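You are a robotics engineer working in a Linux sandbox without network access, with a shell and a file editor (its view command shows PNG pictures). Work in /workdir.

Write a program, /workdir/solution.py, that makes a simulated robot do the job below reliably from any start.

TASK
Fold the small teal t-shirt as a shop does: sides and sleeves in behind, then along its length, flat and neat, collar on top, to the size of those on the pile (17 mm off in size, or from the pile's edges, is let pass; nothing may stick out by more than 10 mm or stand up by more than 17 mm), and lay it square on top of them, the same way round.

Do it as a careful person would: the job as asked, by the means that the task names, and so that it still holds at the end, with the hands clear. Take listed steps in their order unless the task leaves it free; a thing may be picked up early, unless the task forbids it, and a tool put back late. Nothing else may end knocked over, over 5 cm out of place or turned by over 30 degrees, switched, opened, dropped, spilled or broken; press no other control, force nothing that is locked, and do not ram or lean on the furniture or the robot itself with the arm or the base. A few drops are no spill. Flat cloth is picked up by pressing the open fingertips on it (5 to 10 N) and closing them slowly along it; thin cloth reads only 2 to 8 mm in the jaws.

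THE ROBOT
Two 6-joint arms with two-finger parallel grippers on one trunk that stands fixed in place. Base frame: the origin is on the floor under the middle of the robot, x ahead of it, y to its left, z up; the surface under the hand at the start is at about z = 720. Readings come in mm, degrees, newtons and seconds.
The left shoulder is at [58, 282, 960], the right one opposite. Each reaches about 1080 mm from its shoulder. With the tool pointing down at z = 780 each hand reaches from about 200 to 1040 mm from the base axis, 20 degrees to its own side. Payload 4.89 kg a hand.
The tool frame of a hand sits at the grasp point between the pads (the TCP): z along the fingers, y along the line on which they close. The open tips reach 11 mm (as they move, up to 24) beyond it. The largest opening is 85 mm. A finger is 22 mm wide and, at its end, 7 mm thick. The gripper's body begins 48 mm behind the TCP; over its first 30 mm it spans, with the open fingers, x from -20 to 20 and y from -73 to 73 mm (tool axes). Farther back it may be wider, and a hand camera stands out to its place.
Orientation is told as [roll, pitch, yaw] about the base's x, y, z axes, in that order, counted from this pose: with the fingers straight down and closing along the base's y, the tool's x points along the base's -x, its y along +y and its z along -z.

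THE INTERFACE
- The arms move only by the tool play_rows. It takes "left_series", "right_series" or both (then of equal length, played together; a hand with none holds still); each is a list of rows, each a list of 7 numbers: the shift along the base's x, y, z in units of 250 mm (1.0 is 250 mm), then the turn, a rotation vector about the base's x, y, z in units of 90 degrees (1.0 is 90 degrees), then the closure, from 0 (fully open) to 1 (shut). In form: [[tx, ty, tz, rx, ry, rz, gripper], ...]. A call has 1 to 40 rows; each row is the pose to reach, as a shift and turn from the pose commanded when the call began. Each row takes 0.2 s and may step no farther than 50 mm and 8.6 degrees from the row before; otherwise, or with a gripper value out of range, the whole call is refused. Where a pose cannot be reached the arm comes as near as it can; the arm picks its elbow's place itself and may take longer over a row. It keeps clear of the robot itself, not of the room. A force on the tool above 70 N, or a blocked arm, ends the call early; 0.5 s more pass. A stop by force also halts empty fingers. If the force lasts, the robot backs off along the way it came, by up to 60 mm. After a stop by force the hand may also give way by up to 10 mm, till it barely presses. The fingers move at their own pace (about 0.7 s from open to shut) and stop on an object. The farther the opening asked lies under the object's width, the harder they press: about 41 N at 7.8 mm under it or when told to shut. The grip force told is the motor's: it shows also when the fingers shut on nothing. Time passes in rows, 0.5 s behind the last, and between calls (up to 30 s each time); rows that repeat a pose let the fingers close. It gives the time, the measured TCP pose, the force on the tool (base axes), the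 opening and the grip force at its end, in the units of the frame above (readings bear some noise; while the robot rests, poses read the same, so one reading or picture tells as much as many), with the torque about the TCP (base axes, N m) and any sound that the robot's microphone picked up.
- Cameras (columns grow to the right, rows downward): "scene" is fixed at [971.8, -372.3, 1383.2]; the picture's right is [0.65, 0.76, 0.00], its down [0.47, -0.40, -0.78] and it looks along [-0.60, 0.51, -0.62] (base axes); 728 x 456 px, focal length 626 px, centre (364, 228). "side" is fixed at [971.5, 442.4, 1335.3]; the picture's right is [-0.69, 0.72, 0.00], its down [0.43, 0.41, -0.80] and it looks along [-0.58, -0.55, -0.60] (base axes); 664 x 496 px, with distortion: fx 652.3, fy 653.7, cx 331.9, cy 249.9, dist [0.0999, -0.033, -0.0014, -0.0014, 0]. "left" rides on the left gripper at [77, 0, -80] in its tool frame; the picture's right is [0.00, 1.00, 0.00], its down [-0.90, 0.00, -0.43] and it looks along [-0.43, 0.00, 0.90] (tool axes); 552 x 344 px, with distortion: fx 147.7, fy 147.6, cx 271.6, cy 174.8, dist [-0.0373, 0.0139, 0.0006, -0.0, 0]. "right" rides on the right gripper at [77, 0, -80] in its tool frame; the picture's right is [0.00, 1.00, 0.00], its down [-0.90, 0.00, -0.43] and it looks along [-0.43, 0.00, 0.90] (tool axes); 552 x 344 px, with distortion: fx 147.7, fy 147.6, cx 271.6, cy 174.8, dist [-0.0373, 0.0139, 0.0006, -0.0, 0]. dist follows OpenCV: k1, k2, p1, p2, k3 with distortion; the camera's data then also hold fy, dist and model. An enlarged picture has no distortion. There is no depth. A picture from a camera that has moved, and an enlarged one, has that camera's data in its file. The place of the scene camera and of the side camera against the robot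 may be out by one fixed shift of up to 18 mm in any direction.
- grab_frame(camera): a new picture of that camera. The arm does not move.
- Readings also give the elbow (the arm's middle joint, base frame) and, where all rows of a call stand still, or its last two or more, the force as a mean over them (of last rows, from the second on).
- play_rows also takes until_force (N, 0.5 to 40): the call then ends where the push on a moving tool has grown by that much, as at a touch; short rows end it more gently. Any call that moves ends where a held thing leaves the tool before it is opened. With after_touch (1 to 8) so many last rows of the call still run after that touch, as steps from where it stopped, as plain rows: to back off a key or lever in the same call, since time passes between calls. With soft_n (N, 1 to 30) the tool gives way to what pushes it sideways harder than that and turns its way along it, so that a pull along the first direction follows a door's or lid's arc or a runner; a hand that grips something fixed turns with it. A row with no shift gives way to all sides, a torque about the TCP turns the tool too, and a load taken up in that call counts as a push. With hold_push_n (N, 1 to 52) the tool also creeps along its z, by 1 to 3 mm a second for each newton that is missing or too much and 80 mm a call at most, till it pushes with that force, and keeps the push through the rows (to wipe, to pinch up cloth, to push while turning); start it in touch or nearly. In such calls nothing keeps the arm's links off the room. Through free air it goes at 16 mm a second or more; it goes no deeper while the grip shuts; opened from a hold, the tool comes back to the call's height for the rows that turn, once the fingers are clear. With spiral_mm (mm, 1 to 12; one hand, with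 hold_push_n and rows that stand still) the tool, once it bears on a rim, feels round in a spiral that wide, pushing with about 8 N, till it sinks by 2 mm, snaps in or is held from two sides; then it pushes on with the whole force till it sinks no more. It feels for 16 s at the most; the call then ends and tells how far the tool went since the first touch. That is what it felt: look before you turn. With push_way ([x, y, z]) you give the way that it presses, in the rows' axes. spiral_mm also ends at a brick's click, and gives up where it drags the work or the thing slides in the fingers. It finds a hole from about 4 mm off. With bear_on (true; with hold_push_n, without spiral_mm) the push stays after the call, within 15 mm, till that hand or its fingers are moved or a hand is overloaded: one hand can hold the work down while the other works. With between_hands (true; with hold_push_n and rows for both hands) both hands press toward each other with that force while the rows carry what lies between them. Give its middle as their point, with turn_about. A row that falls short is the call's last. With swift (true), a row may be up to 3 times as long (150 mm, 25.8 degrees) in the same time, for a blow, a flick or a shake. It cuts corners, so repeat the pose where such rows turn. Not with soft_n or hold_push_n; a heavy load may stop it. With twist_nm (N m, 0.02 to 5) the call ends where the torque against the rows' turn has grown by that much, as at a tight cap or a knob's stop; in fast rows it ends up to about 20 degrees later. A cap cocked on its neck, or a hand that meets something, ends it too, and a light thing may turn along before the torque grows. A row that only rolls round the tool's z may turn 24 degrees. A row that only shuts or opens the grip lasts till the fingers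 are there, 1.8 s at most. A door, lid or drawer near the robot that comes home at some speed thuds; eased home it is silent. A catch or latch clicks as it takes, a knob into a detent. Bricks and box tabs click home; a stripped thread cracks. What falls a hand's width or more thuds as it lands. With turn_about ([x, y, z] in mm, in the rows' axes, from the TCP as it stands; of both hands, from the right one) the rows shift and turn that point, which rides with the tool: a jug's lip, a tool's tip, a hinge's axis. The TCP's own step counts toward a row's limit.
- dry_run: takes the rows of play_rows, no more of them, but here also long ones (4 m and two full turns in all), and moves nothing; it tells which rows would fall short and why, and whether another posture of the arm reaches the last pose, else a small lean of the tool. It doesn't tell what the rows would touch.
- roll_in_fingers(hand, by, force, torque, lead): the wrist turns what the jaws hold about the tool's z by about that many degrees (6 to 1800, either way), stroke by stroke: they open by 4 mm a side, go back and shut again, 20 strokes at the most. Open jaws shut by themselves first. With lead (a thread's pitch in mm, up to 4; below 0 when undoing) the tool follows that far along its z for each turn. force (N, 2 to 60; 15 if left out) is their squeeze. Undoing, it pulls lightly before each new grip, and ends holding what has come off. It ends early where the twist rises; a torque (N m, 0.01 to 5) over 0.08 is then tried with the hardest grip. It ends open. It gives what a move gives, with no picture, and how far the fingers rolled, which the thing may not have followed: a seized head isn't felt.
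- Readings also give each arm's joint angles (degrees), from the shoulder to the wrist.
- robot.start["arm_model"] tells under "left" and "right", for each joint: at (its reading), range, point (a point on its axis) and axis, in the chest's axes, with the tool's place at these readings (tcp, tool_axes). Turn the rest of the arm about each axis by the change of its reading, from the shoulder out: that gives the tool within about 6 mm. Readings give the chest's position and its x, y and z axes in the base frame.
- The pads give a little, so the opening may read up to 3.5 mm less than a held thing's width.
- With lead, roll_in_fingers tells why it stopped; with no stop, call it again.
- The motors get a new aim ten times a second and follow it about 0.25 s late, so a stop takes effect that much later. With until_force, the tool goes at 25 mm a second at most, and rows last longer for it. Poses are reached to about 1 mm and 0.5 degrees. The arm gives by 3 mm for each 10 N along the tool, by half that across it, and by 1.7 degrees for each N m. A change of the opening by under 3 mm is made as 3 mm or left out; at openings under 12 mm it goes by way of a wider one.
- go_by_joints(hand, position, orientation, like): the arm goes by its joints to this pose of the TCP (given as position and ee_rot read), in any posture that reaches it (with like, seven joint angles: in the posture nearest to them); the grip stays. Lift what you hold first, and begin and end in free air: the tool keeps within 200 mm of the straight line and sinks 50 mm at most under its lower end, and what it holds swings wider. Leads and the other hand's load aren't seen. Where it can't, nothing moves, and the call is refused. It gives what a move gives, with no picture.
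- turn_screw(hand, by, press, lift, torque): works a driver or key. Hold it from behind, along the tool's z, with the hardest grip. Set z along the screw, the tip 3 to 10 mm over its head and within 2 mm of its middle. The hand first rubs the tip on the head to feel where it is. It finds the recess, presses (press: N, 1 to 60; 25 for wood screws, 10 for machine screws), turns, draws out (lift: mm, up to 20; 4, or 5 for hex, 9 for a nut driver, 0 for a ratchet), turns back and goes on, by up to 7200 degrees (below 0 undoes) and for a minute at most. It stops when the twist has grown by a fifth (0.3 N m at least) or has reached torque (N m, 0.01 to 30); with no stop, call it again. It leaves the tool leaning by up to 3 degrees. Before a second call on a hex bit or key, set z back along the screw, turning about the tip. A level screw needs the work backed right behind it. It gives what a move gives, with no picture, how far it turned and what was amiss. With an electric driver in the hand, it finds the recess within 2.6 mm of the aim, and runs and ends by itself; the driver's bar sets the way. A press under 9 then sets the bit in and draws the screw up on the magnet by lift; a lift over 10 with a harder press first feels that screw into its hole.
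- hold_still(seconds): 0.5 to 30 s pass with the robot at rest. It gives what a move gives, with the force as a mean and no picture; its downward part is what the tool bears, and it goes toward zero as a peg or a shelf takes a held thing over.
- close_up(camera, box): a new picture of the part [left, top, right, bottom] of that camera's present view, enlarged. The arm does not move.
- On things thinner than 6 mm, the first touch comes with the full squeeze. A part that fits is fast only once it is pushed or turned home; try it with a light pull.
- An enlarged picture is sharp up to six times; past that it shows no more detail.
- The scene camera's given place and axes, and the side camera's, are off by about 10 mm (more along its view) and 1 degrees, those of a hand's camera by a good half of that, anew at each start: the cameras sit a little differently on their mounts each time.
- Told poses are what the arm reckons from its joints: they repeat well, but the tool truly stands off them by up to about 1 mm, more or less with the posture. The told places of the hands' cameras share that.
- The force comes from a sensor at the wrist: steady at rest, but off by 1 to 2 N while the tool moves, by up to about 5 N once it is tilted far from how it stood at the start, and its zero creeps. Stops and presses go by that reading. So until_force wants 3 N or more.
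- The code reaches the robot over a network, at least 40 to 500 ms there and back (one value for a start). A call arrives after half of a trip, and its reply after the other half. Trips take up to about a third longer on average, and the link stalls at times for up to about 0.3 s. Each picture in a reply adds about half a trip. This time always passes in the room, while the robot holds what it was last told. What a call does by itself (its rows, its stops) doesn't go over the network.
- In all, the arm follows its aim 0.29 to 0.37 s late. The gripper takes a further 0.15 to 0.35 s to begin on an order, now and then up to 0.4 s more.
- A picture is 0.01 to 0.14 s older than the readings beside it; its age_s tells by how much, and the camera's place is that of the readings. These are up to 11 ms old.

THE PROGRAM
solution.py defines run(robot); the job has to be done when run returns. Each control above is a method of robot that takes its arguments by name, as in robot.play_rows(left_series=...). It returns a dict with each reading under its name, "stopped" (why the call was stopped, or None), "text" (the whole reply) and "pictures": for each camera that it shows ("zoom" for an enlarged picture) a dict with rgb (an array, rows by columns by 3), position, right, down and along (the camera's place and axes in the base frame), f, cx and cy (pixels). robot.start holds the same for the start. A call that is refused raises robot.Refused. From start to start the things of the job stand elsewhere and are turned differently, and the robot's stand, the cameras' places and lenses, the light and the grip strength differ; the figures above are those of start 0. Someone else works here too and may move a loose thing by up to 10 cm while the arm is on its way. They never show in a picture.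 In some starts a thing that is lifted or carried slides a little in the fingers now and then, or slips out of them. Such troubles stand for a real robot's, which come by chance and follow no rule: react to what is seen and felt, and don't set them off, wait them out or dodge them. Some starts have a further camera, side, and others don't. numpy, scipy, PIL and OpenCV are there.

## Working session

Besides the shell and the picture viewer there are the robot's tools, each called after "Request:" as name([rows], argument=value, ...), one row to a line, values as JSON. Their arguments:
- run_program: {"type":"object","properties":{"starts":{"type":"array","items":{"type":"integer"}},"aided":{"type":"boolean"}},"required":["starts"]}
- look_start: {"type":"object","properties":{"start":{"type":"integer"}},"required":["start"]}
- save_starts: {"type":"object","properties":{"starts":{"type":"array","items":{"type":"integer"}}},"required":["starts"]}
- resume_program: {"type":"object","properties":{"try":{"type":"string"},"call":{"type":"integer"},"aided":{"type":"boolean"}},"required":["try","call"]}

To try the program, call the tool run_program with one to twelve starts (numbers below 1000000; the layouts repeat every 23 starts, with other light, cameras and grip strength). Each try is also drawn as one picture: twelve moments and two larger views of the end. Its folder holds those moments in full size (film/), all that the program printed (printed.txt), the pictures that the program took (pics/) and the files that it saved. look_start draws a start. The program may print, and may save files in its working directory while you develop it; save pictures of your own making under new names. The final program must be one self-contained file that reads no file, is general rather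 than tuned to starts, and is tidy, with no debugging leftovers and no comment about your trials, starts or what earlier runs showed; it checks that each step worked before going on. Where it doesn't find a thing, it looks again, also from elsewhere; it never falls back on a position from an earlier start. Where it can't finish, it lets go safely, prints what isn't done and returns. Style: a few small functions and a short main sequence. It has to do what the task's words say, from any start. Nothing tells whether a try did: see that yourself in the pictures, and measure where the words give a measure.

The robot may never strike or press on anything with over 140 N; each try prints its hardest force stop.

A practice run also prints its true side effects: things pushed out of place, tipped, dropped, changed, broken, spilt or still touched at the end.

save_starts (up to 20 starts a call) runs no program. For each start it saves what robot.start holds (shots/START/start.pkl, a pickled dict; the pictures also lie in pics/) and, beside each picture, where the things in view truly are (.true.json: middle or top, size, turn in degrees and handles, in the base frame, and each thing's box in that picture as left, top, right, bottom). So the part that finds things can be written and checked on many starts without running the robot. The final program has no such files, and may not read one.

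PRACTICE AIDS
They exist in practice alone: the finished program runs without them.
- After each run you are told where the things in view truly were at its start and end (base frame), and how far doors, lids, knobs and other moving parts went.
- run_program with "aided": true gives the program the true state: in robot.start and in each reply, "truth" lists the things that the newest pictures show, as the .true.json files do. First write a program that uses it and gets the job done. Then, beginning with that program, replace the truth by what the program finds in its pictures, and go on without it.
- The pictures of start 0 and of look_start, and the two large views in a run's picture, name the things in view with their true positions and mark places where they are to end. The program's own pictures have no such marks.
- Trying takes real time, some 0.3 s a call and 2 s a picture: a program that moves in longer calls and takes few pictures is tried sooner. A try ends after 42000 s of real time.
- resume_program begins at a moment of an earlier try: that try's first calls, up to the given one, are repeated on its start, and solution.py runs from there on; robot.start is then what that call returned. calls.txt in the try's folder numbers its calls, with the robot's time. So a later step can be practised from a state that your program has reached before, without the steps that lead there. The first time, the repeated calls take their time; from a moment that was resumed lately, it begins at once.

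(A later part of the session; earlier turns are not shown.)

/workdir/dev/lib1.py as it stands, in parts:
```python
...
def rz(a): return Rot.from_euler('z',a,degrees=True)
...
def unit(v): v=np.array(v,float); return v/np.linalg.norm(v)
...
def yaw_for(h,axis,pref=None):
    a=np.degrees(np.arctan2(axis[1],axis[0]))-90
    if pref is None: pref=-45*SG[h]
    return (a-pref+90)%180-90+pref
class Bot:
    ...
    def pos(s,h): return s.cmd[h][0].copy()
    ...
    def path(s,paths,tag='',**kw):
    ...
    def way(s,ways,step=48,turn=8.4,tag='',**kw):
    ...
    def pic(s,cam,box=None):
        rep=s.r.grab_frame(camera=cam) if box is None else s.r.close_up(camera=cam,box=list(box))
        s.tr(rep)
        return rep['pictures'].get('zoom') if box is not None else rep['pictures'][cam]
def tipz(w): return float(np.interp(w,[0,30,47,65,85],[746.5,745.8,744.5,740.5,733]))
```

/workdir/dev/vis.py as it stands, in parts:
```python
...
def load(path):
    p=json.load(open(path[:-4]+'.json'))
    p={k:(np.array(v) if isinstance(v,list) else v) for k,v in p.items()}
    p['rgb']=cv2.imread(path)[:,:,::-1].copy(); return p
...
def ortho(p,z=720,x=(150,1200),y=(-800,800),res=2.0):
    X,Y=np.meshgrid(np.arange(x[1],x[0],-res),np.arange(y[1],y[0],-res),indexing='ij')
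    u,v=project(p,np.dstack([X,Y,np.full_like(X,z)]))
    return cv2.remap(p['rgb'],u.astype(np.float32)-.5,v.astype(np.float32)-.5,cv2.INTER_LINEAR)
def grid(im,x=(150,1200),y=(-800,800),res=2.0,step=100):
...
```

View /workdir/dev/v.png

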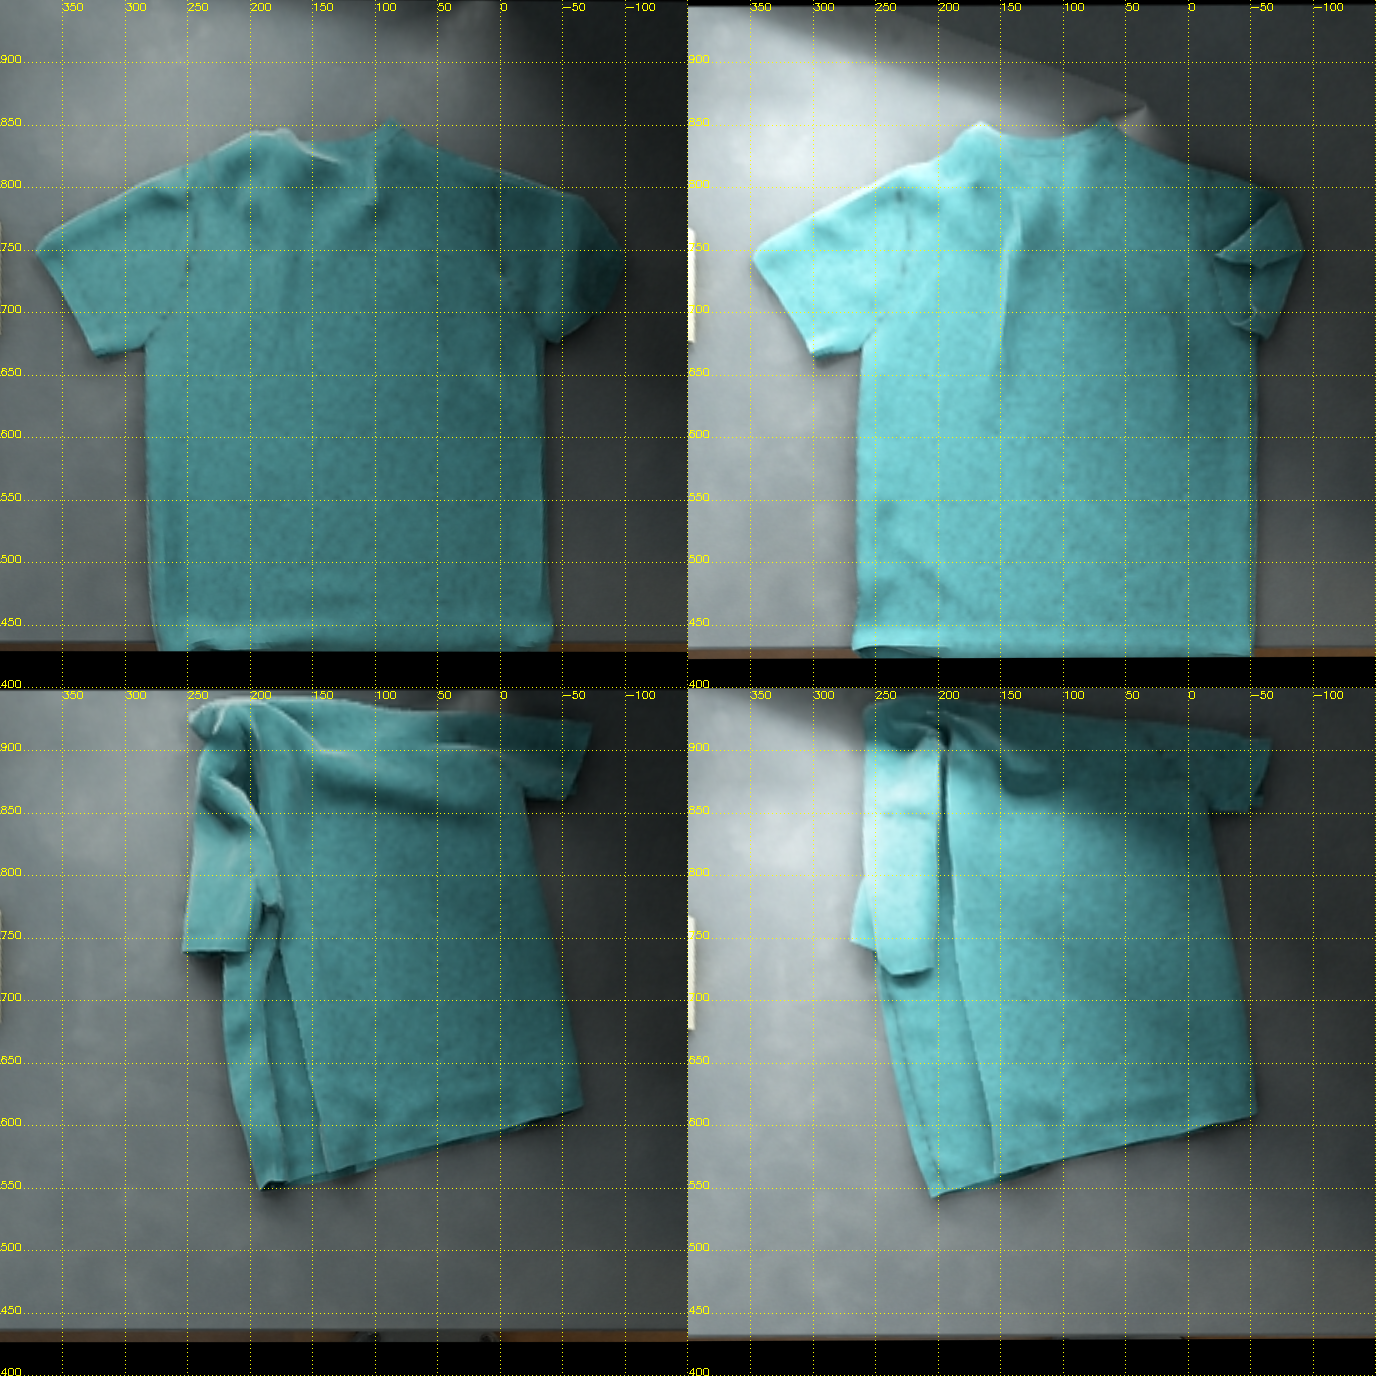

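```bash
cd /workdir; ls; ls dev runs; cat dev/lib1.py
```

```text
dev
pics
runs
shots
solution.py
start0
dev:
arm.py
lib0.py
lib1.py
m_left0.png
m_left1.png
m_right0.png
m_right1.png
m_scene0.png
m_scene1.png
mont.py
v.png
vis.py

runs:
002_start1
004_start0
005_start0
005_start2
005_start3
005_start8
007_start0
007_start115
007_start138
007_start161
007_start184
007_start207
007_start23
007_start230
007_start253
007_start46
007_start69
007_start92
008_start0
008_start115
008_start138
008_start161
008_start184
008_start207
008_start23
008_start230
008_start253
008_start46
008_start69
008_start92
import time, pickle
import numpy as np, cv2
from scipy.spatial.transform import Rotation as Rot
HANDS=('left','right'); SG={'left':1,'right':-1}
def note(*a):
    with open('log.txt','a') as f: print(*a,file=f)
def rz(a): return Rot.from_euler('z',a,degrees=True)
def rpy(r,p,y): return Rot.from_euler('xyz',[r,p,y],degrees=True)
def unit(v): v=np.array(v,float); return v/np.linalg.norm(v)
def slack(h,p,R):
    s=SG[h]; base=np.array([60,420*s,960.]); z=R.apply([0,0,-1.]); d=np.array(p)-242*z-base
    a=np.arctan2(d[1],d[0])+s*np.arcsin(min(1,134/np.hypot(d[0],d[1])))
    f=np.array([np.cos(a),np.sin(a),0]); w=d-100*unit(np.cross(z,[-f[1],f[0],0]))
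    return 817-np.hypot(w@f,w[2])
def lean(h,p,R,margin=25):
    out=unit([p[0]-60,p[1]-420*SG[h],0]); ax=np.array([out[1],-out[0],0])
    for t in range(0,76,3):
        Q=Rot.from_rotvec(np.radians(t)*ax)*R
        if slack(h,p,Q)>margin: break
    return Q
def yaw_for(h,axis,pref=None):
    a=np.degrees(np.arctan2(axis[1],axis[0]))-90
    if pref is None: pref=-45*SG[h]
    return (a-pref+90)%180-90+pref
class Bot:
    def __init__(s,robot):
        s.r=robot; s.last=robot.start; s.t0=time.time(); s.truth=None
        s.cmd={h:s.meas(h,0.0 if s.last[h+'_grip_width']>80 else (1.0 if s.last[h+'_grip_width']<20 else 1-s.last[h+'_grip_width']/85)) for h in HANDS}
        s.log('start')
    def meas(s,h,g): return (np.array(s.last[h+'_position'],float),rpy(*s.last[h+'_ee_rot']),g)
    def pos(s,h): return s.cmd[h][0].copy()
    def rot(s,h): return s.cmd[h][1]
    def log(s,tag=''):
        l=s.last
        note(f"[{time.time()-s.t0:5.0f}s t={l['t']:.1f}] {tag} {(l['stopped'] or '')[:70]}",*[f"{h[0]}:{np.round(l[h+'_position']).astype(int)} {np.round(l[h+'_ee_rot']).astype(int)} F{l[h+'_force']} w{l[h+'_grip_width']}" for h in HANDS])
        if 'short' in l['text']: note('   ',[x for x in l['text'].split('\n') if 'short' in x])
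        s.tr(l)
    def tr(s,l):
        for t in l.get('truth',[]) or []:
            if 'teal' in t['name']:
                s.truth=t; note('      T',np.array(t['own_corners']).astype(int).tolist(),'neck',t['neck'],'open',t['lies_open'],'top',t['top_z'])
    def path(s,paths,tag='',**kw):
        n=len(next(iter(paths.values())))
        for i in range(0,n,40):
            ser={}
            for h,p in paths.items():
                p0,r0,_=s.cmd[h]
                ser[h+'_series']=[[*((np.array(q)-p0)/250).tolist(),*((r*r0.inv()).as_rotvec(degrees=True)/90).tolist(),float(g)] for q,r,g in p[i:i+40]]
            s.last=s.r.play_rows(**ser,**kw)
            s.log(tag)
            bad=False
            for h,p in paths.items():
                e=p[i:i+40][-1]; s.cmd[h]=(np.array(e[0],float),e[1],e[2])
                bad|=bool(s.last['stopped']) or np.linalg.norm(s.meas(h,0)[0]-e[0])>15
            if bad:
                for h in paths: s.cmd[h]=s.meas(h,s.cmd[h][2])
                break
        return s.last
    def way(s,ways,step=48,turn=8.4,tag='',**kw):
        cur={h:s.cmd[h] for h in ways}; P={h:[] for h in ways}
        for i in range(len(next(iter(ways.values())))):
            n=1; G={}
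            for h in ways:
                g=list(ways[h][i])+[None]*3; g=[cur[h][k] if g[k] is None else g[k] for k in range(3)]; g[0]=np.array(g[0],float); G[h]=g
                st=step[i] if isinstance(step,list) else step
                dv=(g[1]*cur[h][1].inv()).as_rotvec(degrees=True)
                n=max(n,int(np.ceil(np.linalg.norm(g[0]-cur[h][0])/st)),int(np.ceil(np.linalg.norm(dv)/turn)))
            for h in ways:
                a,b=cur[h],G[h]; d=(b[1]*a[1].inv()).as_rotvec()
                P[h]+=[(a[0]+(b[0]-a[0])*k/n,Rot.from_rotvec(d*k/n)*a[1],a[2]+(b[2]-a[2])*k/n) for k in range(1,n+1)]; cur[h]=b
        return s.path(P,tag,**kw)
    def pic(s,cam,box=None):
        rep=s.r.grab_frame(camera=cam) if box is None else s.r.close_up(camera=cam,box=list(box))
        s.tr(rep)
        return rep['pictures'].get('zoom') if box is not None else rep['pictures'][cam]
def tipz(w): return float(np.interp(w,[0,30,47,65,85],[746.5,745.8,744.5,740.5,733]))
```

```bash
cd /workdir; cat solution.py | sed -n 1,400p | tail -120; cat dev/vis.py dev/arm.py dev/mont.py
```

```text
import time, pickle
import numpy as np, cv2
from scipy.spatial.transform import Rotation as Rot
HANDS=('left','right'); SG={'left':1,'right':-1}
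def note(*a):
    with open('log.txt','a') as f: print(*a,file=f)
def rz(a): return Rot.from_euler('z',a,degrees=True)
def rpy(r,p,y): return Rot.from_euler('xyz',[r,p,y],degrees=True)
def unit(v): v=np.array(v,float); return v/np.linalg.norm(v)
def slack(h,p,R):
    s=SG[h]; base=np.array([60,420*s,960.]); z=R.apply([0,0,-1.]); d=np.array(p)-242*z-base
    a=np.arctan2(d[1],d[0])+s*np.arcsin(min(1,134/np.hypot(d[0],d[1])))
    f=np.array([np.cos(a),np.sin(a),0]); w=d-100*unit(np.cross(z,[-f[1],f[0],0]))
    return 817-np.hypot(w@f,w[2])
def lean(h,p,R,margin=25):
    out=unit([p[0]-60,p[1]-420*SG[h],0]); ax=np.array([out[1],-out[0],0])
    for t in range(0,76,3):
        Q=Rot.from_rotvec(np.radians(t)*ax)*R
        if slack(h,p,Q)>margin: break
    return Q
def yaw_for(h,axis,pref=None):
    a=np.degrees(np.arctan2(axis[1],axis[0]))-90
    if pref is None: pref=-45*SG[h]
    return (a-pref+90)%180-90+pref
class Bot:
    def __init__(s,robot):
        s.r=robot; s.last=robot.start; s.t0=time.time(); s.truth=None
        s.cmd={h:s.meas(h,0.0 if s.last[h+'_grip_width']>80 else (1.0 if s.last[h+'_grip_width']<20 else 1-s.last[h+'_grip_width']/85)) for h in HANDS}
        s.log('start')
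    def meas(s,h,g): return (np.array(s.last[h+'_position'],float),rpy(*s.last[h+'_ee_rot']),g)
    def pos(s,h): return s.cmd[h][0].copy()
    def rot(s,h): return s.cmd[h][1]
    def log(s,tag=''):
        l=s.last
        note(f"[{time.time()-s.t0:5.0f}s t={l['t']:.1f}] {tag} {(l['stopped'] or '')[:70]}",*[f"{h[0]}:{np.round(l[h+'_position']).astype(int)} {np.round(l[h+'_ee_rot']).astype(int)} F{l[h+'_force']} w{l[h+'_grip_width']}" for h in HANDS])
        if 'short' in l['text']: note('   ',[x for x in l['text'].split('\n') if 'short' in x])
        s.tr(l)
    def tr(s,l):
        for t in l.get('truth',[]) or []:
            if 'teal' in t['name']:
                s.truth=t; note('      T',np.array(t['own_corners']).astype(int).tolist(),'neck',t['neck'],'open',t['lies_open'],'top',t['top_z'])
    def path(s,paths,tag='',**kw):
        n=len(next(iter(paths.values())))
        for i in range(0,n,40):
            ser={}
            for h,p in paths.items():
                p0,r0,_=s.cmd[h]
                ser[h+'_series']=[[*((np.array(q)-p0)/250).tolist(),*((r*r0.inv()).as_rotvec(degrees=True)/90).tolist(),float(g)] for q,r,g in p[i:i+40]]
            s.last=s.r.play_rows(**ser,**kw)
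            s.log(tag)
            bad=False
            for h,p in paths.items():
                e=p[i:i+40][-1]; s.cmd[h]=(np.array(e[0],float),e[1],e[2])
                bad|=bool(s.last['stopped']) or np.linalg.norm(s.meas(h,0)[0]-e[0])>15
            if bad:
                for h in paths: s.cmd[h]=s.meas(h,s.cmd[h][2])
                break
        return s.last
    def way(s,ways,step=48,turn=8.4,tag='',**kw):
        cur={h:s.cmd[h] for h in ways}; P={h:[] for h in ways}
        for i in range(len(next(iter(ways.values())))):
            n=1; G={}
            for h in ways:
                g=list(ways[h][i])+[None]*3; g=[cur[h][k] if g[k] is None else g[k] for k in range(3)]; g[0]=np.array(g[0],float); G[h]=g
                st=step[i] if isinstance(step,list) else step
                dv=(g[1]*cur[h][1].inv()).as_rotvec(degrees=True)
                n=max(n,int(np.ceil(np.linalg.norm(g[0]-cur[h][0])/st)),int(np.ceil(np.linalg.norm(dv)/turn)))
            for h in ways:
                a,b=cur[h],G[h]; d=(b[1]*a[1].inv()).as_rotvec()
                P[h]+=[(a[0]+(b[0]-a[0])*k/n,Rot.from_rotvec(d*k/n)*a[1],a[2]+(b[2]-a[2])*k/n) for k in range(1,n+1)]; cur[h]=b
        return s.path(P,tag,**kw)
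    def pic(s,cam,box=None):
        rep=s.r.grab_frame(camera=cam) if box is None else s.r.close_up(camera=cam,box=list(box))
        s.tr(rep)
        return rep['pictures'].get('zoom') if box is not None else rep['pictures'][cam]
def tipz(w): return float(np.interp(w,[0,30,47,65,85],[746.5,745.8,744.5,740.5,733]))
IDS=[547,522,670,591,557,546,630,676,665,552,622,661]
def grab(b,G,w,tag):
    b.way({h:[([*G[h][0],830],rz(G[h][1]),1-w/85),([*G[h][0],765],),([*G[h][0],tipz(w)],),()] for h in HANDS},step=[48,48,11,48],tag=tag+' down')
def stretch(b,x,z,y0,d,extra,R):
    P=lambda h,d:[x,y0+SG[h]*d/2,z]
    b.way({h:[(P(h,d+extra),)] for h in HANDS},step=5,tag='stretch',until_force=3)
    return b.pos('left')[1]-b.pos('right')[1]-8
def look(b,y0):
    b.way({'left':[(None,None,0.55),(b.pos('left')+[0,0,70],lean('left',b.pos('left')+[0,0,70],b.rot('left')),.55),([680,y0,1130],rz(0),0),()],'right':[(None,None,0.55),(b.pos('right')+[0,0,70],lean('right',b.pos('right')+[0,0,70],b.rot('right')),.55),([560,-260,1000],rz(0),0),()]},tag='look')
    b.pic('left',[156,30,396,200])
def run(robot):
    b=Bot(robot)
    k=IDS.index(int(robot.start['left_position'][0])); y0=100
    G=[{'left':((700,140),-90),'right':((775,-60),90)},{'left':((700,150),-15),'right':((770,-80),15)},{'left':((705,145),-50),'right':((780,-70),45)}][k%3]
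    edge=k%2==0
    pin=['a','b','c','d','e','a'][k//2]
    note(k,G,'edge' if edge else 'table',pin)
    grab(b,G,45,'p1')
    d=np.linalg.norm(np.array(G['left'][0])-G['right'][0]); x0=430
    R={h:rz(G[h][1]) for h in HANDS}
    P=lambda h,x,z:[x,y0+SG[h]*d/2,z]
    W=lambda h,x,z:(P(h,x,z),lean(h,P(h,x,z),R[h]))
    b.way({h:[(None,None,1),([*G[h][0],830],),(P(h,x0,1190),)] for h in HANDS},tag='lift')
    d=stretch(b,x0,1190,y0,d,90,R); note('d',d)
    if edge: b.way({h:[W(h,350,1100),W(h,370,850),W(h,480,780),W(h,900,765)] for h in HANDS},tag='lay')
    else: b.way({h:[W(h,470,1130),W(h,700,850),W(h,800,780),W(h,920,765)] for h in HANDS},tag='lay')
    look(b,y0)
    c=np.array(b.truth['own_corners'])[:2,:2]; c=c[np.argsort(-c[:,1])]
    u=unit(c[0]-c[1]); n=np.array([u[1],-u[0]])
    w,inn,along,ang={'a':(45,15,20,0),'b':(30,10,18,0),'c':(40,30,20,0),'d':(40,16,16,45),'e':(40,15,15,90)}[pin]
    G={}
    for h,p in zip(HANDS,c):
        a=np.radians(ang); ax=n*np.cos(a)-SG[h]*u*np.sin(a)
        G[h]=(p+n*inn-SG[h]*u*along,yaw_for(h,ax))
    grab(b,G,w,'p2')
    d=np.linalg.norm(G['left'][0]-G['right'][0])
    R={h:rz(-(90-ang)*SG[h]) for h in HANDS}
    x0=880
    b.way({h:[(None,None,1),([*G[h][0],800],),W(h,680,1050),W(h,x0,1200)] for h in HANDS},tag='lift')
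    d=stretch(b,x0,1200,y0,d,90,R); note('d',d)
    b.pic('side')
    if k>=10: b.path({h:[(P(h,x0+dx,1200),b.rot(h),1) for dx in [-60,20,-60,20,0,0]] for h in HANDS},tag='shake',swift=True)
    b.way({h:[W(h,930,1150),W(h,900,1080),W(h,680,830),W(h,560,770),W(h,450,756)] for h in HANDS},tag='lay')
    look(b,y0)
import numpy as np, cv2, json, pickle
def load(path):
    p=json.load(open(path[:-4]+'.json'))
    p={k:(np.array(v) if isinstance(v,list) else v) for k,v in p.items()}
    p['rgb']=cv2.imread(path)[:,:,::-1].copy(); return p
def project(p,P):
    d=np.asarray(P,float)-p['position']; z=d@p['along']
    x=d@p['right']/np.maximum(z,1e-3); y=d@p['down']/np.maximum(z,1e-3)
    r2=x*x+y*y; ok=(z>20)&(r2<5.5)
    if 'dist' in p:
        k1,k2,p1,p2,k3=p['dist']; s=1+k1*r2+k2*r2*r2+k3*r2**3
        x,y=x*s+2*p1*x*y+p2*(r2+2*x*x),y*s+p1*(r2+2*y*y)+2*p2*x*y
    u=np.where(ok,p['cx']+p['f']*x,-1e4); v=np.where(ok,p['cy']+p.get('fy',p['f'])*y,-1e4)
    return u,v
def ortho(p,z=720,x=(150,1200),y=(-800,800),res=2.0):
    X,Y=np.meshgrid(np.arange(x[1],x[0],-res),np.arange(y[1],y[0],-res),indexing='ij')
    u,v=project(p,np.dstack([X,Y,np.full_like(X,z)]))
    return cv2.remap(p['rgb'],u.astype(np.float32)-.5,v.astype(np.float32)-.5,cv2.INTER_LINEAR)
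def grid(im,x=(150,1200),y=(-800,800),res=2.0,step=100):
    im=im[:,:,::-1].copy()
    for gx in range(int(np.ceil(x[0]/step))*step,int(x[1]),step):
        r=int((x[1]-gx)/res); im[r,::4]=(0,255,255); cv2.putText(im,str(gx),(0,r),0,.35,(0,255,255))
    for gy in range(int(np.ceil(y[0]/step))*step,int(y[1]),step):
        c=int((y[1]-gy)/res)
        if c<im.shape[1]: im[::4,c]=(0,255,255); cv2.putText(im,str(gy),(c,10),0,.35,(0,255,255))
    return im
import numpy as np
def arm_points(hand,p,M):
    """elbow, wrist1, wrist centre and slack (mm of reach left)"""
    s=1 if hand=='left' else -1
    base=np.array([60,420*s,960.]); z=M[:,2]; W=p-242*z; d=W-base
    r=np.hypot(d[0],d[1]); a=np.arctan2(d[1],d[0])+s*np.arcsin(min(1,134/r))
    f=np.array([np.cos(a),np.sin(a),0]); l=np.array([-f[1],f[0],0])
    a5=np.cross(z,l); a5/=np.linalg.norm(a5)
    w1=W-100*a5+s*127*l
    u,v=(w1-base)@f,w1[2]-960; D=np.hypot(u,v); slack=817-D
    b=np.arctan2(v,u)+np.arccos(np.clip((425**2+D*D-392**2)/(2*425*D),-1,1))
    el=base+425*(np.cos(b)*f+[0,0,np.sin(b)])-s*7*l
    return el,w1,W,slack
import cv2, numpy as np, sys
def mont(ims, cols, out, size=None):
    if size is None: size=(ims[0].shape[1], ims[0].shape[0])
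    ims=[cv2.resize(i,size,interpolation=cv2.INTER_AREA) for i in ims]
    while len(ims)%cols: ims.append(np.zeros_like(ims[0]))
    cv2.imwrite(out,np.vstack([np.hstack(ims[i:i+cols]) for i in range(0,len(ims),cols)]))
```

```bash
cd /workdir; ls runs/008_start0 runs/008_start0/pics runs/008_start0/film; cat runs/008_start0/log.txt; cat runs/008_start0/calls.txt; python3 -c "
import json;print(json.dumps(json.load(open('shots/0/pics/000_left.true.json')),indent=0)[:3500].replace('\n',' '))"
```

```text
runs/008_start0:
calls.txt
film
film.png
log.txt
pics
printed.txt
solution.py

runs/008_start0/film:
00_0s.png
01_8s.png
02_8s.png
03_17s.png
04_17s.png
05_22s.png
06_22s.png
07_32s.png
08_32s.png
09_39s.png
10_39s.png
11_44s.png

runs/008_start0/pics:
000_left.json
000_left.png
000_right.json
000_right.png
000_scene.json
000_scene.png
000_side.json
000_side.png
009_zoom.json
009_zoom.png
014_side.json
014_side.png
018_zoom.json
018_zoom.png
[    0s t=0.0] start  l:[ 547  277 1068] [0 0 0] F[0.0, 0.0, 0.0] w85.2 r:[ 621 -259 1020] [0 0 0] F[0.0, 0.0, 0.0] w85.2
      T [[716, 13, 721], [699, 78, 721], [688, 119, 725], [743, -65, 721]] neck [732.0, 135.0, 721.0] open 0.24 top 793.0
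0 {'left': ((700, 140), -90), 'right': ((775, -60), 90)} edge a
[   69s t=4.0] p1 down  l:[700 140 745] [  0   0 -90] F[0.2, 0.0, 0.6] w44.9 r:[775 -60 746] [ 0  0 90] F[0.3, 0.0, 3.9] w45.1
      T [[716, 13, 721], [699, 78, 721], [688, 119, 725], [742, -69, 721]] neck [735.0, 140.0, 721.0] open 0.25 top 789.0
[  364s t=8.3] lift  l:[ 430  207 1189] [  0   0 -90] F[0.2, -0.4, -0.2] w4.0 r:[ 430   -7 1190] [ 0  0 90] F[0.6, 0.4, -0.2] w1.9
      T [[387, -30, 873], [445, 166, 828], [407, 207, 1019], [441, -28, 1136]] neck [445.0, 207.0, 1143.0] open 0.15 top 1196.0
[  511s t=10.8] stretch stopped in row 8 (right hand): the force on the tool changed by as muc l:[ 430  234 1190] [  0   0 -90] F[0.1, -2.3, -0.1] w4.0 r:[ 430  -34 1190] [ 0  0 90] F[-0.1, 2.4, -0.2] w1.9
      T [[423, -37, 877], [451, 206, 830], [413, 226, 1018], [445, -49, 1135]] neck [443.0, 217.0, 1156.0] open 0.14 top 1197.0
d 260.3
[  840s t=16.8] lay  l:[900 231 765] [  0   0 -90] F[0.1, -1.2, -0.3] w4.0 r:[899 -31 765] [-8 -3 90] F[0.3, 1.4, 0.0] w1.9
      T [[614, -66, 724], [555, 170, 738], [742, 216, 729], [878, -45, 721]] neck [914.0, 214.0, 730.0] open 0.64 top 779.0
[  935s t=22.1] look  l:[ 680  100 1130] [0 0 0] F[0.3, 0.0, -0.4] w85.2 r:[ 560 -260 1000] [0 0 0] F[0.0, 0.2, -0.4] w85.2
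      T [[614, -66, 724], [555, 170, 738], [742, 216, 729], [879, -46, 721]] neck [934.0, 201.0, 721.0] open 0.67 top 772.0
      T [[614, -66, 724], [555, 170, 738], [742, 216, 729], [879, -46, 721]] neck [934.0, 201.0, 721.0] open 0.67 top 772.0
[  987s t=27.0] p2 down  l:[575 154 745] [  0   0 -76] F[0.4, 0.5, 0.3] w44.9 r:[624 -44 745] [  0   0 104] F[0.2, 0.6, 0.7] w45.1
      T [[614, -66, 725], [555, 170, 738], [742, 216, 729], [879, -46, 721]] neck [934.0, 201.0, 721.0] open 0.67 top 772.0
[ 1219s t=32.1] lift  l:[ 880  201 1200] [ 20  -5 -91] F[0.5, 1.2, -0.8] w3.1 r:[ 880   -2 1200] [-33 -15  95] F[1.5, 0.4, -1.3] w3.6
      T [[893, -12, 1174], [870, 227, 1202], [902, 278, 860], [945, -44, 857]] neck [920.0, 144.0, 791.0] open 0.16 top 1202.0
[ 1297s t=34.1] stretch stopped in row 6 (left hand): the force on the tool changed by as much l:[ 880  221 1200] [ 20  -5 -91] F[0.3, -1.3, 0.0] w3.1 r:[ 880  -22 1200] [-33 -15  95] F[1.6, 2.8, -0.9] w3.6
      T [[893, -32, 1174], [872, 246, 1202], [932, 297, 858], [886, -60, 854]] neck [904.0, 129.0, 789.0] open 0.12 top 1202.0
d 234.89999999999998
      T [[893, -32, 1174], [872, 246, 1202], [928, 293, 856], [908, -58, 852]] neck [905.0, 129.0, 789.0] open 0.12 top 1202.0
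[ 1482s t=38.9] lay  l:[449 218 756] [  0   0 -90] F[0.4, -2.5, 0.1] w3.1 r:[449 -18 756] [ 0  0 90] F[0.9, 2.0, 0.2] w3.6
      T [[447, -35, 732], [424, 256, 742], [757, 363, 727], [750, -84, 722]] neck [835.0, 135.0, 722.0] open 0.9 top 756.0
[ 1543s t=43.4] look  l:[ 680  101 1130] [0 0 0] F[0.5, -0.4, -0.6] w85.2 r:[ 560 -261 1001] [0 0 0] F[0.1, 0.0, -0.1] w85.2
      T [[425, -37, 723], [413, 266, 726], [756, 363, 727], [750, -84, 721]] neck [835.0, 135.0, 722.0] open 0.95 top 744.0
      T [[425, -37, 723], [413, 266, 726], [756, 363, 727], [750, -84, 721]] neck [835.0, 135.0, 722.0] open 0.95 top 744.0
1 4.0 s play_rows
2 8.3 s play_rows
3 10.8 s play_rows
4 16.8 s play_rows
5 22.1 s play_rows
6 22.4 s close_up
7 27.0 s play_rows
8 32.1 s play_rows
9 34.1 s play_rows
10 34.5 s grab_frame
11 38.9 s play_rows
12 43.4 s play_rows
13 43.6 s close_up
{ "time_s": 0.0, "things": [ { "name": "small teal t-shirt", "centre": [ 700.0, 25.0, 746.0 ], "corners": [ [ 603.0, 90.0, 725.0 ], [ 618.0, -33.0, 751.0 ], [ 771.0, -91.0, 727.0 ], [ 764.0, 120.0, 728.0 ] ], "top_z": 793.0, "own_corners": [ [ 716.0, 13.0, 721.0 ], [ 699.0, 78.0, 721.0 ], [ 688.0, 119.0, 725.0 ], [ 743.0, -65.0, 721.0 ] ], "lies_open": 0.24, "neck": [ 732.0, 135.0, 721.0 ], "box": [ 158, 154, 238, 206 ] }, { "name": "folded t-shirt", "centre": [ 754.0, -290.0, 772.0 ], "size": [ 189.0, 229.0, 21.0 ], "yaw": -97.0, "tilt": 0, "foot_top_z": [ 762.0, 782.0 ], "box": [ 45, 171, 132, 231 ] }, { "name": "folded t-shirt", "centre": [ 752.0, -295.0, 751.0 ], "size": [ 189.0, 229.0, 21.0 ], "yaw": -96.0, "tilt": 0, "foot_top_z": [ 738.0, 763.0 ], "box": [ 55, 167, 137, 224 ] }, { "name": "folded t-shirt", "centre": [ 757.0, -303.0, 730.0 ], "size": [ 189.0, 229.0, 21.0 ], "yaw": -99.0, "tilt": 0, "foot_top_z": [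 718.0, 742.0 ], "box": [ 66, 165, 139, 220 ] }, { "name": "walnut peg", "centre": [ 700.0, 424.0, 737.0 ], "size": [ 14.0, 14.0, 22.0 ], "yaw": -90.0, "tilt": 0, "foot_top_z": [ 726.0, 748.0 ] }, { "name": "raised panel", "centre": [ 505.0, 475.0, 729.0 ], "size": [ 104.0, 58.0, 19.0 ], "yaw": -90.0, "tilt": 0, "foot_top_z": [ 720.0, 739.0 ], "box": [ 322, 108, 366, 132 ] }, { "name": "raised panel", "centre": [ 597.0, 475.0, 729.0 ], "size": [ 104.0, 58.0, 19.0 ], "yaw": -90.0, "tilt": 0, "foot_top_z": [ 720.0, 739.0 ], "box": [ 318, 143, 358, 162 ] }, { "name": "walnut peg", "centre": [ 700.0, 470.0, 737.0 ], "size": [ 14.0, 14.0, 22.0 ], "yaw": -90.0, "tilt": 0, "foot_top_z": [ 726.0, 748.0 ] }, { "name": "walnut peg", "centre": [ 750.0, 424.0, 737.0 ], "size": [ 14.0, 14.0, 22.0 ], "yaw": -90.0, "tilt": 0, "foot_top_z": [ 726.0, 748.0 ] }, { "name": "peg holder", "centre": [ 725.0, 470.0, 729.0 ], "size": [ 132.0, 90.0, 18.0 ], "yaw": -90.0, "tilt": 0, "foot_top_z": [ 720.0, 738.0 ], "box": [ 307, 177, 353, 203 ] }, { "name": "walnut peg", "centre": [ 750.0, 470.0, 737.0 ], "size": [ 14.0, 14.0, 22.0 ], "yaw": -90.0, "tilt": 0, "foot_top_z": [ 726.0, 748.0 ] }, { "name": "walnut peg", "centre": [ 700.0, 516.0, 737.0 ], "size": [ 14.0, 14.0, 22.0 ], "yaw": -90.0, "tilt": 0, "foot_top_z": [ 726.0, 748.0 ] } ] }
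```

View /workdir/runs/008_start0/film.png

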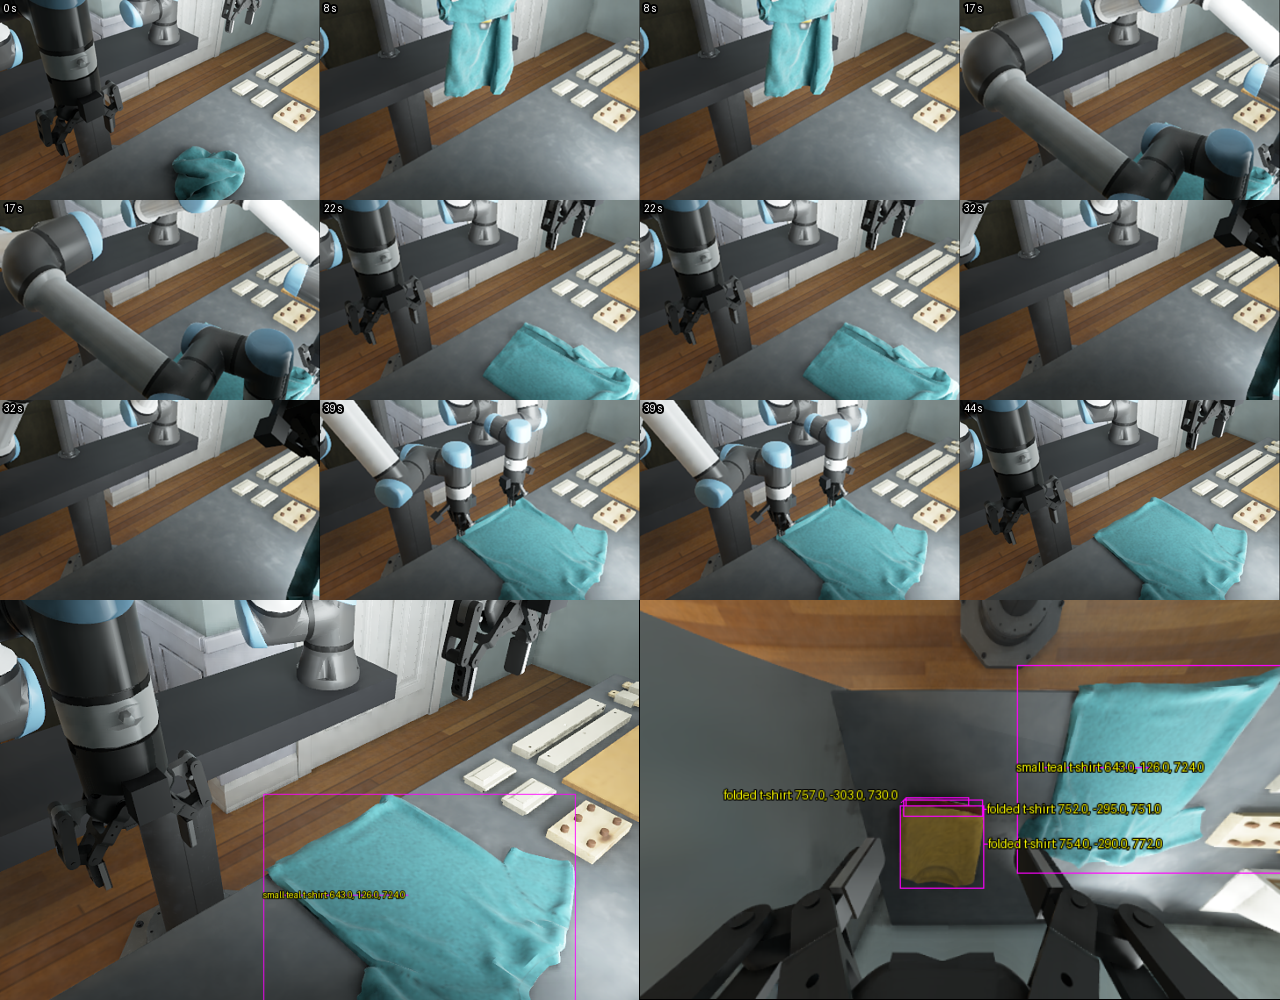

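View /workdir/runs/008_start0/pics/018_zoom.png

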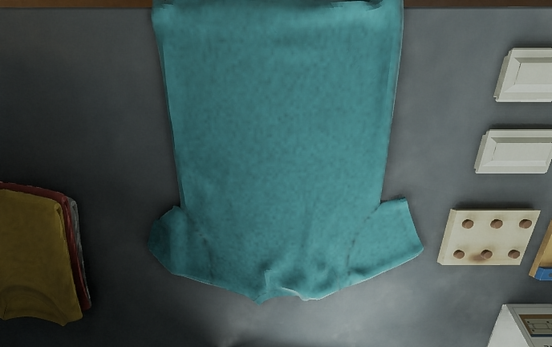

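```bash
cd /workdir/dev; python3 -c "
from vis import *
p=load('../runs/008_start0/pics/018_zoom.png')
X=(380,920);Y=(-420,420)
im=ortho(p,724,X,Y,0.7)
cv2.imwrite('v.png',grid(im,X,Y,0.7,50))
"
```

```text
(no output)
```

View /workdir/dev/v.png

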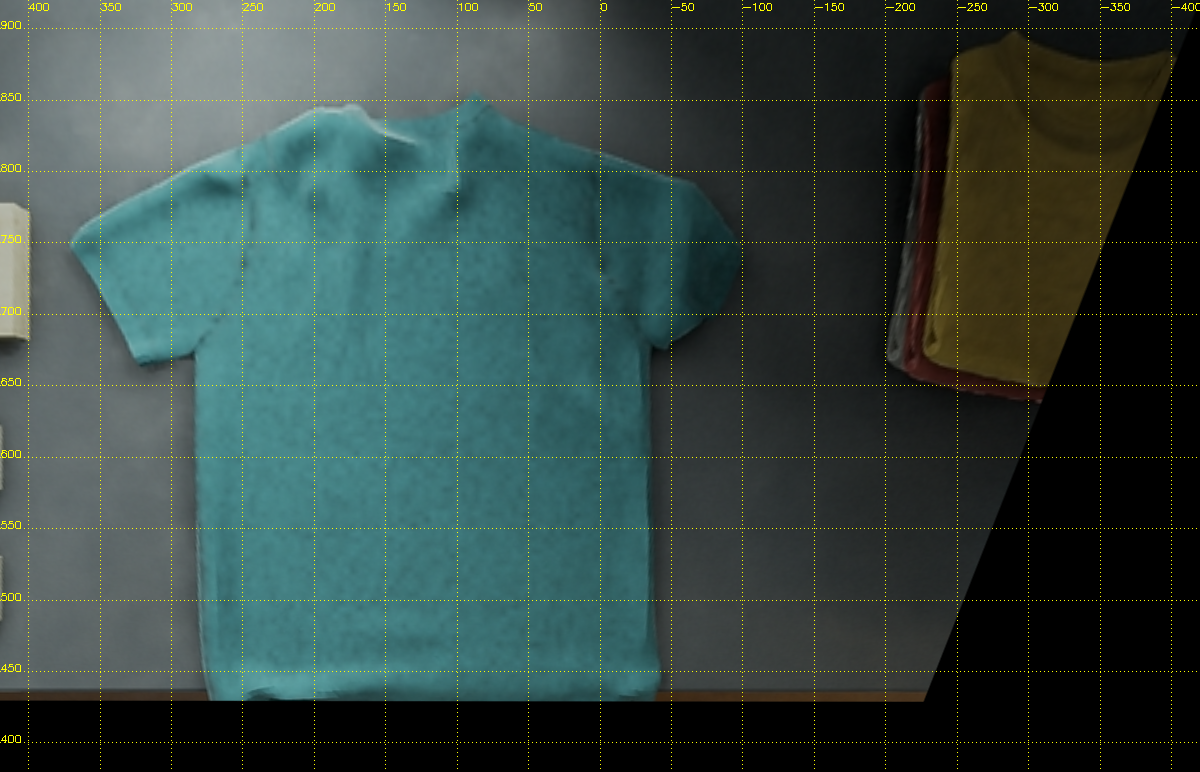

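```bash
cd /workdir; cat > dev/e1.py <<'EOF'
PARK={'left':[520,400,1050],'right':[520,-300,1050]}
def look(b,x=650,y=123,other=True):
    W={'left':[(b.pos('left')*[1,1,0]+[0,0,max(860,b.pos('left')[2])],),([x,y,1100],rz(0),0),()],'right':[(b.pos('right')*[1,1,0]+[0,0,max(860,b.pos('right')[2])],),(PARK['right'],rz(0),0),()]}
    b.way(W,tag='look')
    b.pic('left',[136,20,416,196]); b.pic('side')
def fold(b,h,p,ax,q,ax2,hgt,zend,w=30,z0=0,tilt=25,tag=''):
    o='left' if h=='right' else 'right'
    p=np.array(p,float);q=np.array(q,float)
    y1=yaw_for(h,ax); y2=yaw_for(h,ax2,y1)
    b.way({h:[([*p,800],rz(y1),1-w/85),([*p,762+z0],),([*p,tipz(w)+z0],),()],o:[(PARK[o],rz(0),0),(),(),()]},step=[48,48,11,48],tag=tag+' down')
    b.pic(h)
    d=unit(q-p); T=lambda t:Rot.from_rotvec(np.radians(t)*np.array([-d[1],d[0],0]))
    rows=[(np.array([*p,tipz(w)+z0]),rz(y1),1)]
    n=max(6,int(np.linalg.norm(q-p)/22))
    for k in range(1,n+1):
        a=np.pi*k/n; s=(1-np.cos(a))/2*.5+k/n*.5
        R=T(tilt*k/n)*rz(y1+(y2-y1)*k/n)
        tip=np.array([*(p+(q-p)*s),722+z0+(zend-z0)*k/n+hgt*np.sin(a)])
        rows.append((tip+R.apply([0,0,24]),R,1))
    b.path({h:rows},tag=tag+' fold')
    b.pic('side'); b.pic(h)
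    e=b.pos(h)
    b.way({h:[(None,None,.65),(e+[*(d*35),25],),(e+[*(d*45),70],)]},tag=tag+' open')
def run(robot):
    b=Bot(robot)
    fold(b,'left',(728,349),(0.49,-0.87),(728,98),(0.49,0.87),95,14,tag='Lsleeve')
    look(b)
    fold(b,'left',(462,271),(0,1),(462,173),(0,1),40,12,tag='Lhem')
    look(b)
    fold(b,'right',(745,-86),(0,1),(735,150),(0,1),95,20,tag='Rsleeve')
    look(b)
    fold(b,'right',(462,-30),(0,1),(462,73),(0,1),40,12,tag='Rhem')
    look(b)
EOF
cat dev/lib1.py dev/e1.py > solution.py
```

```text
(no output)
```

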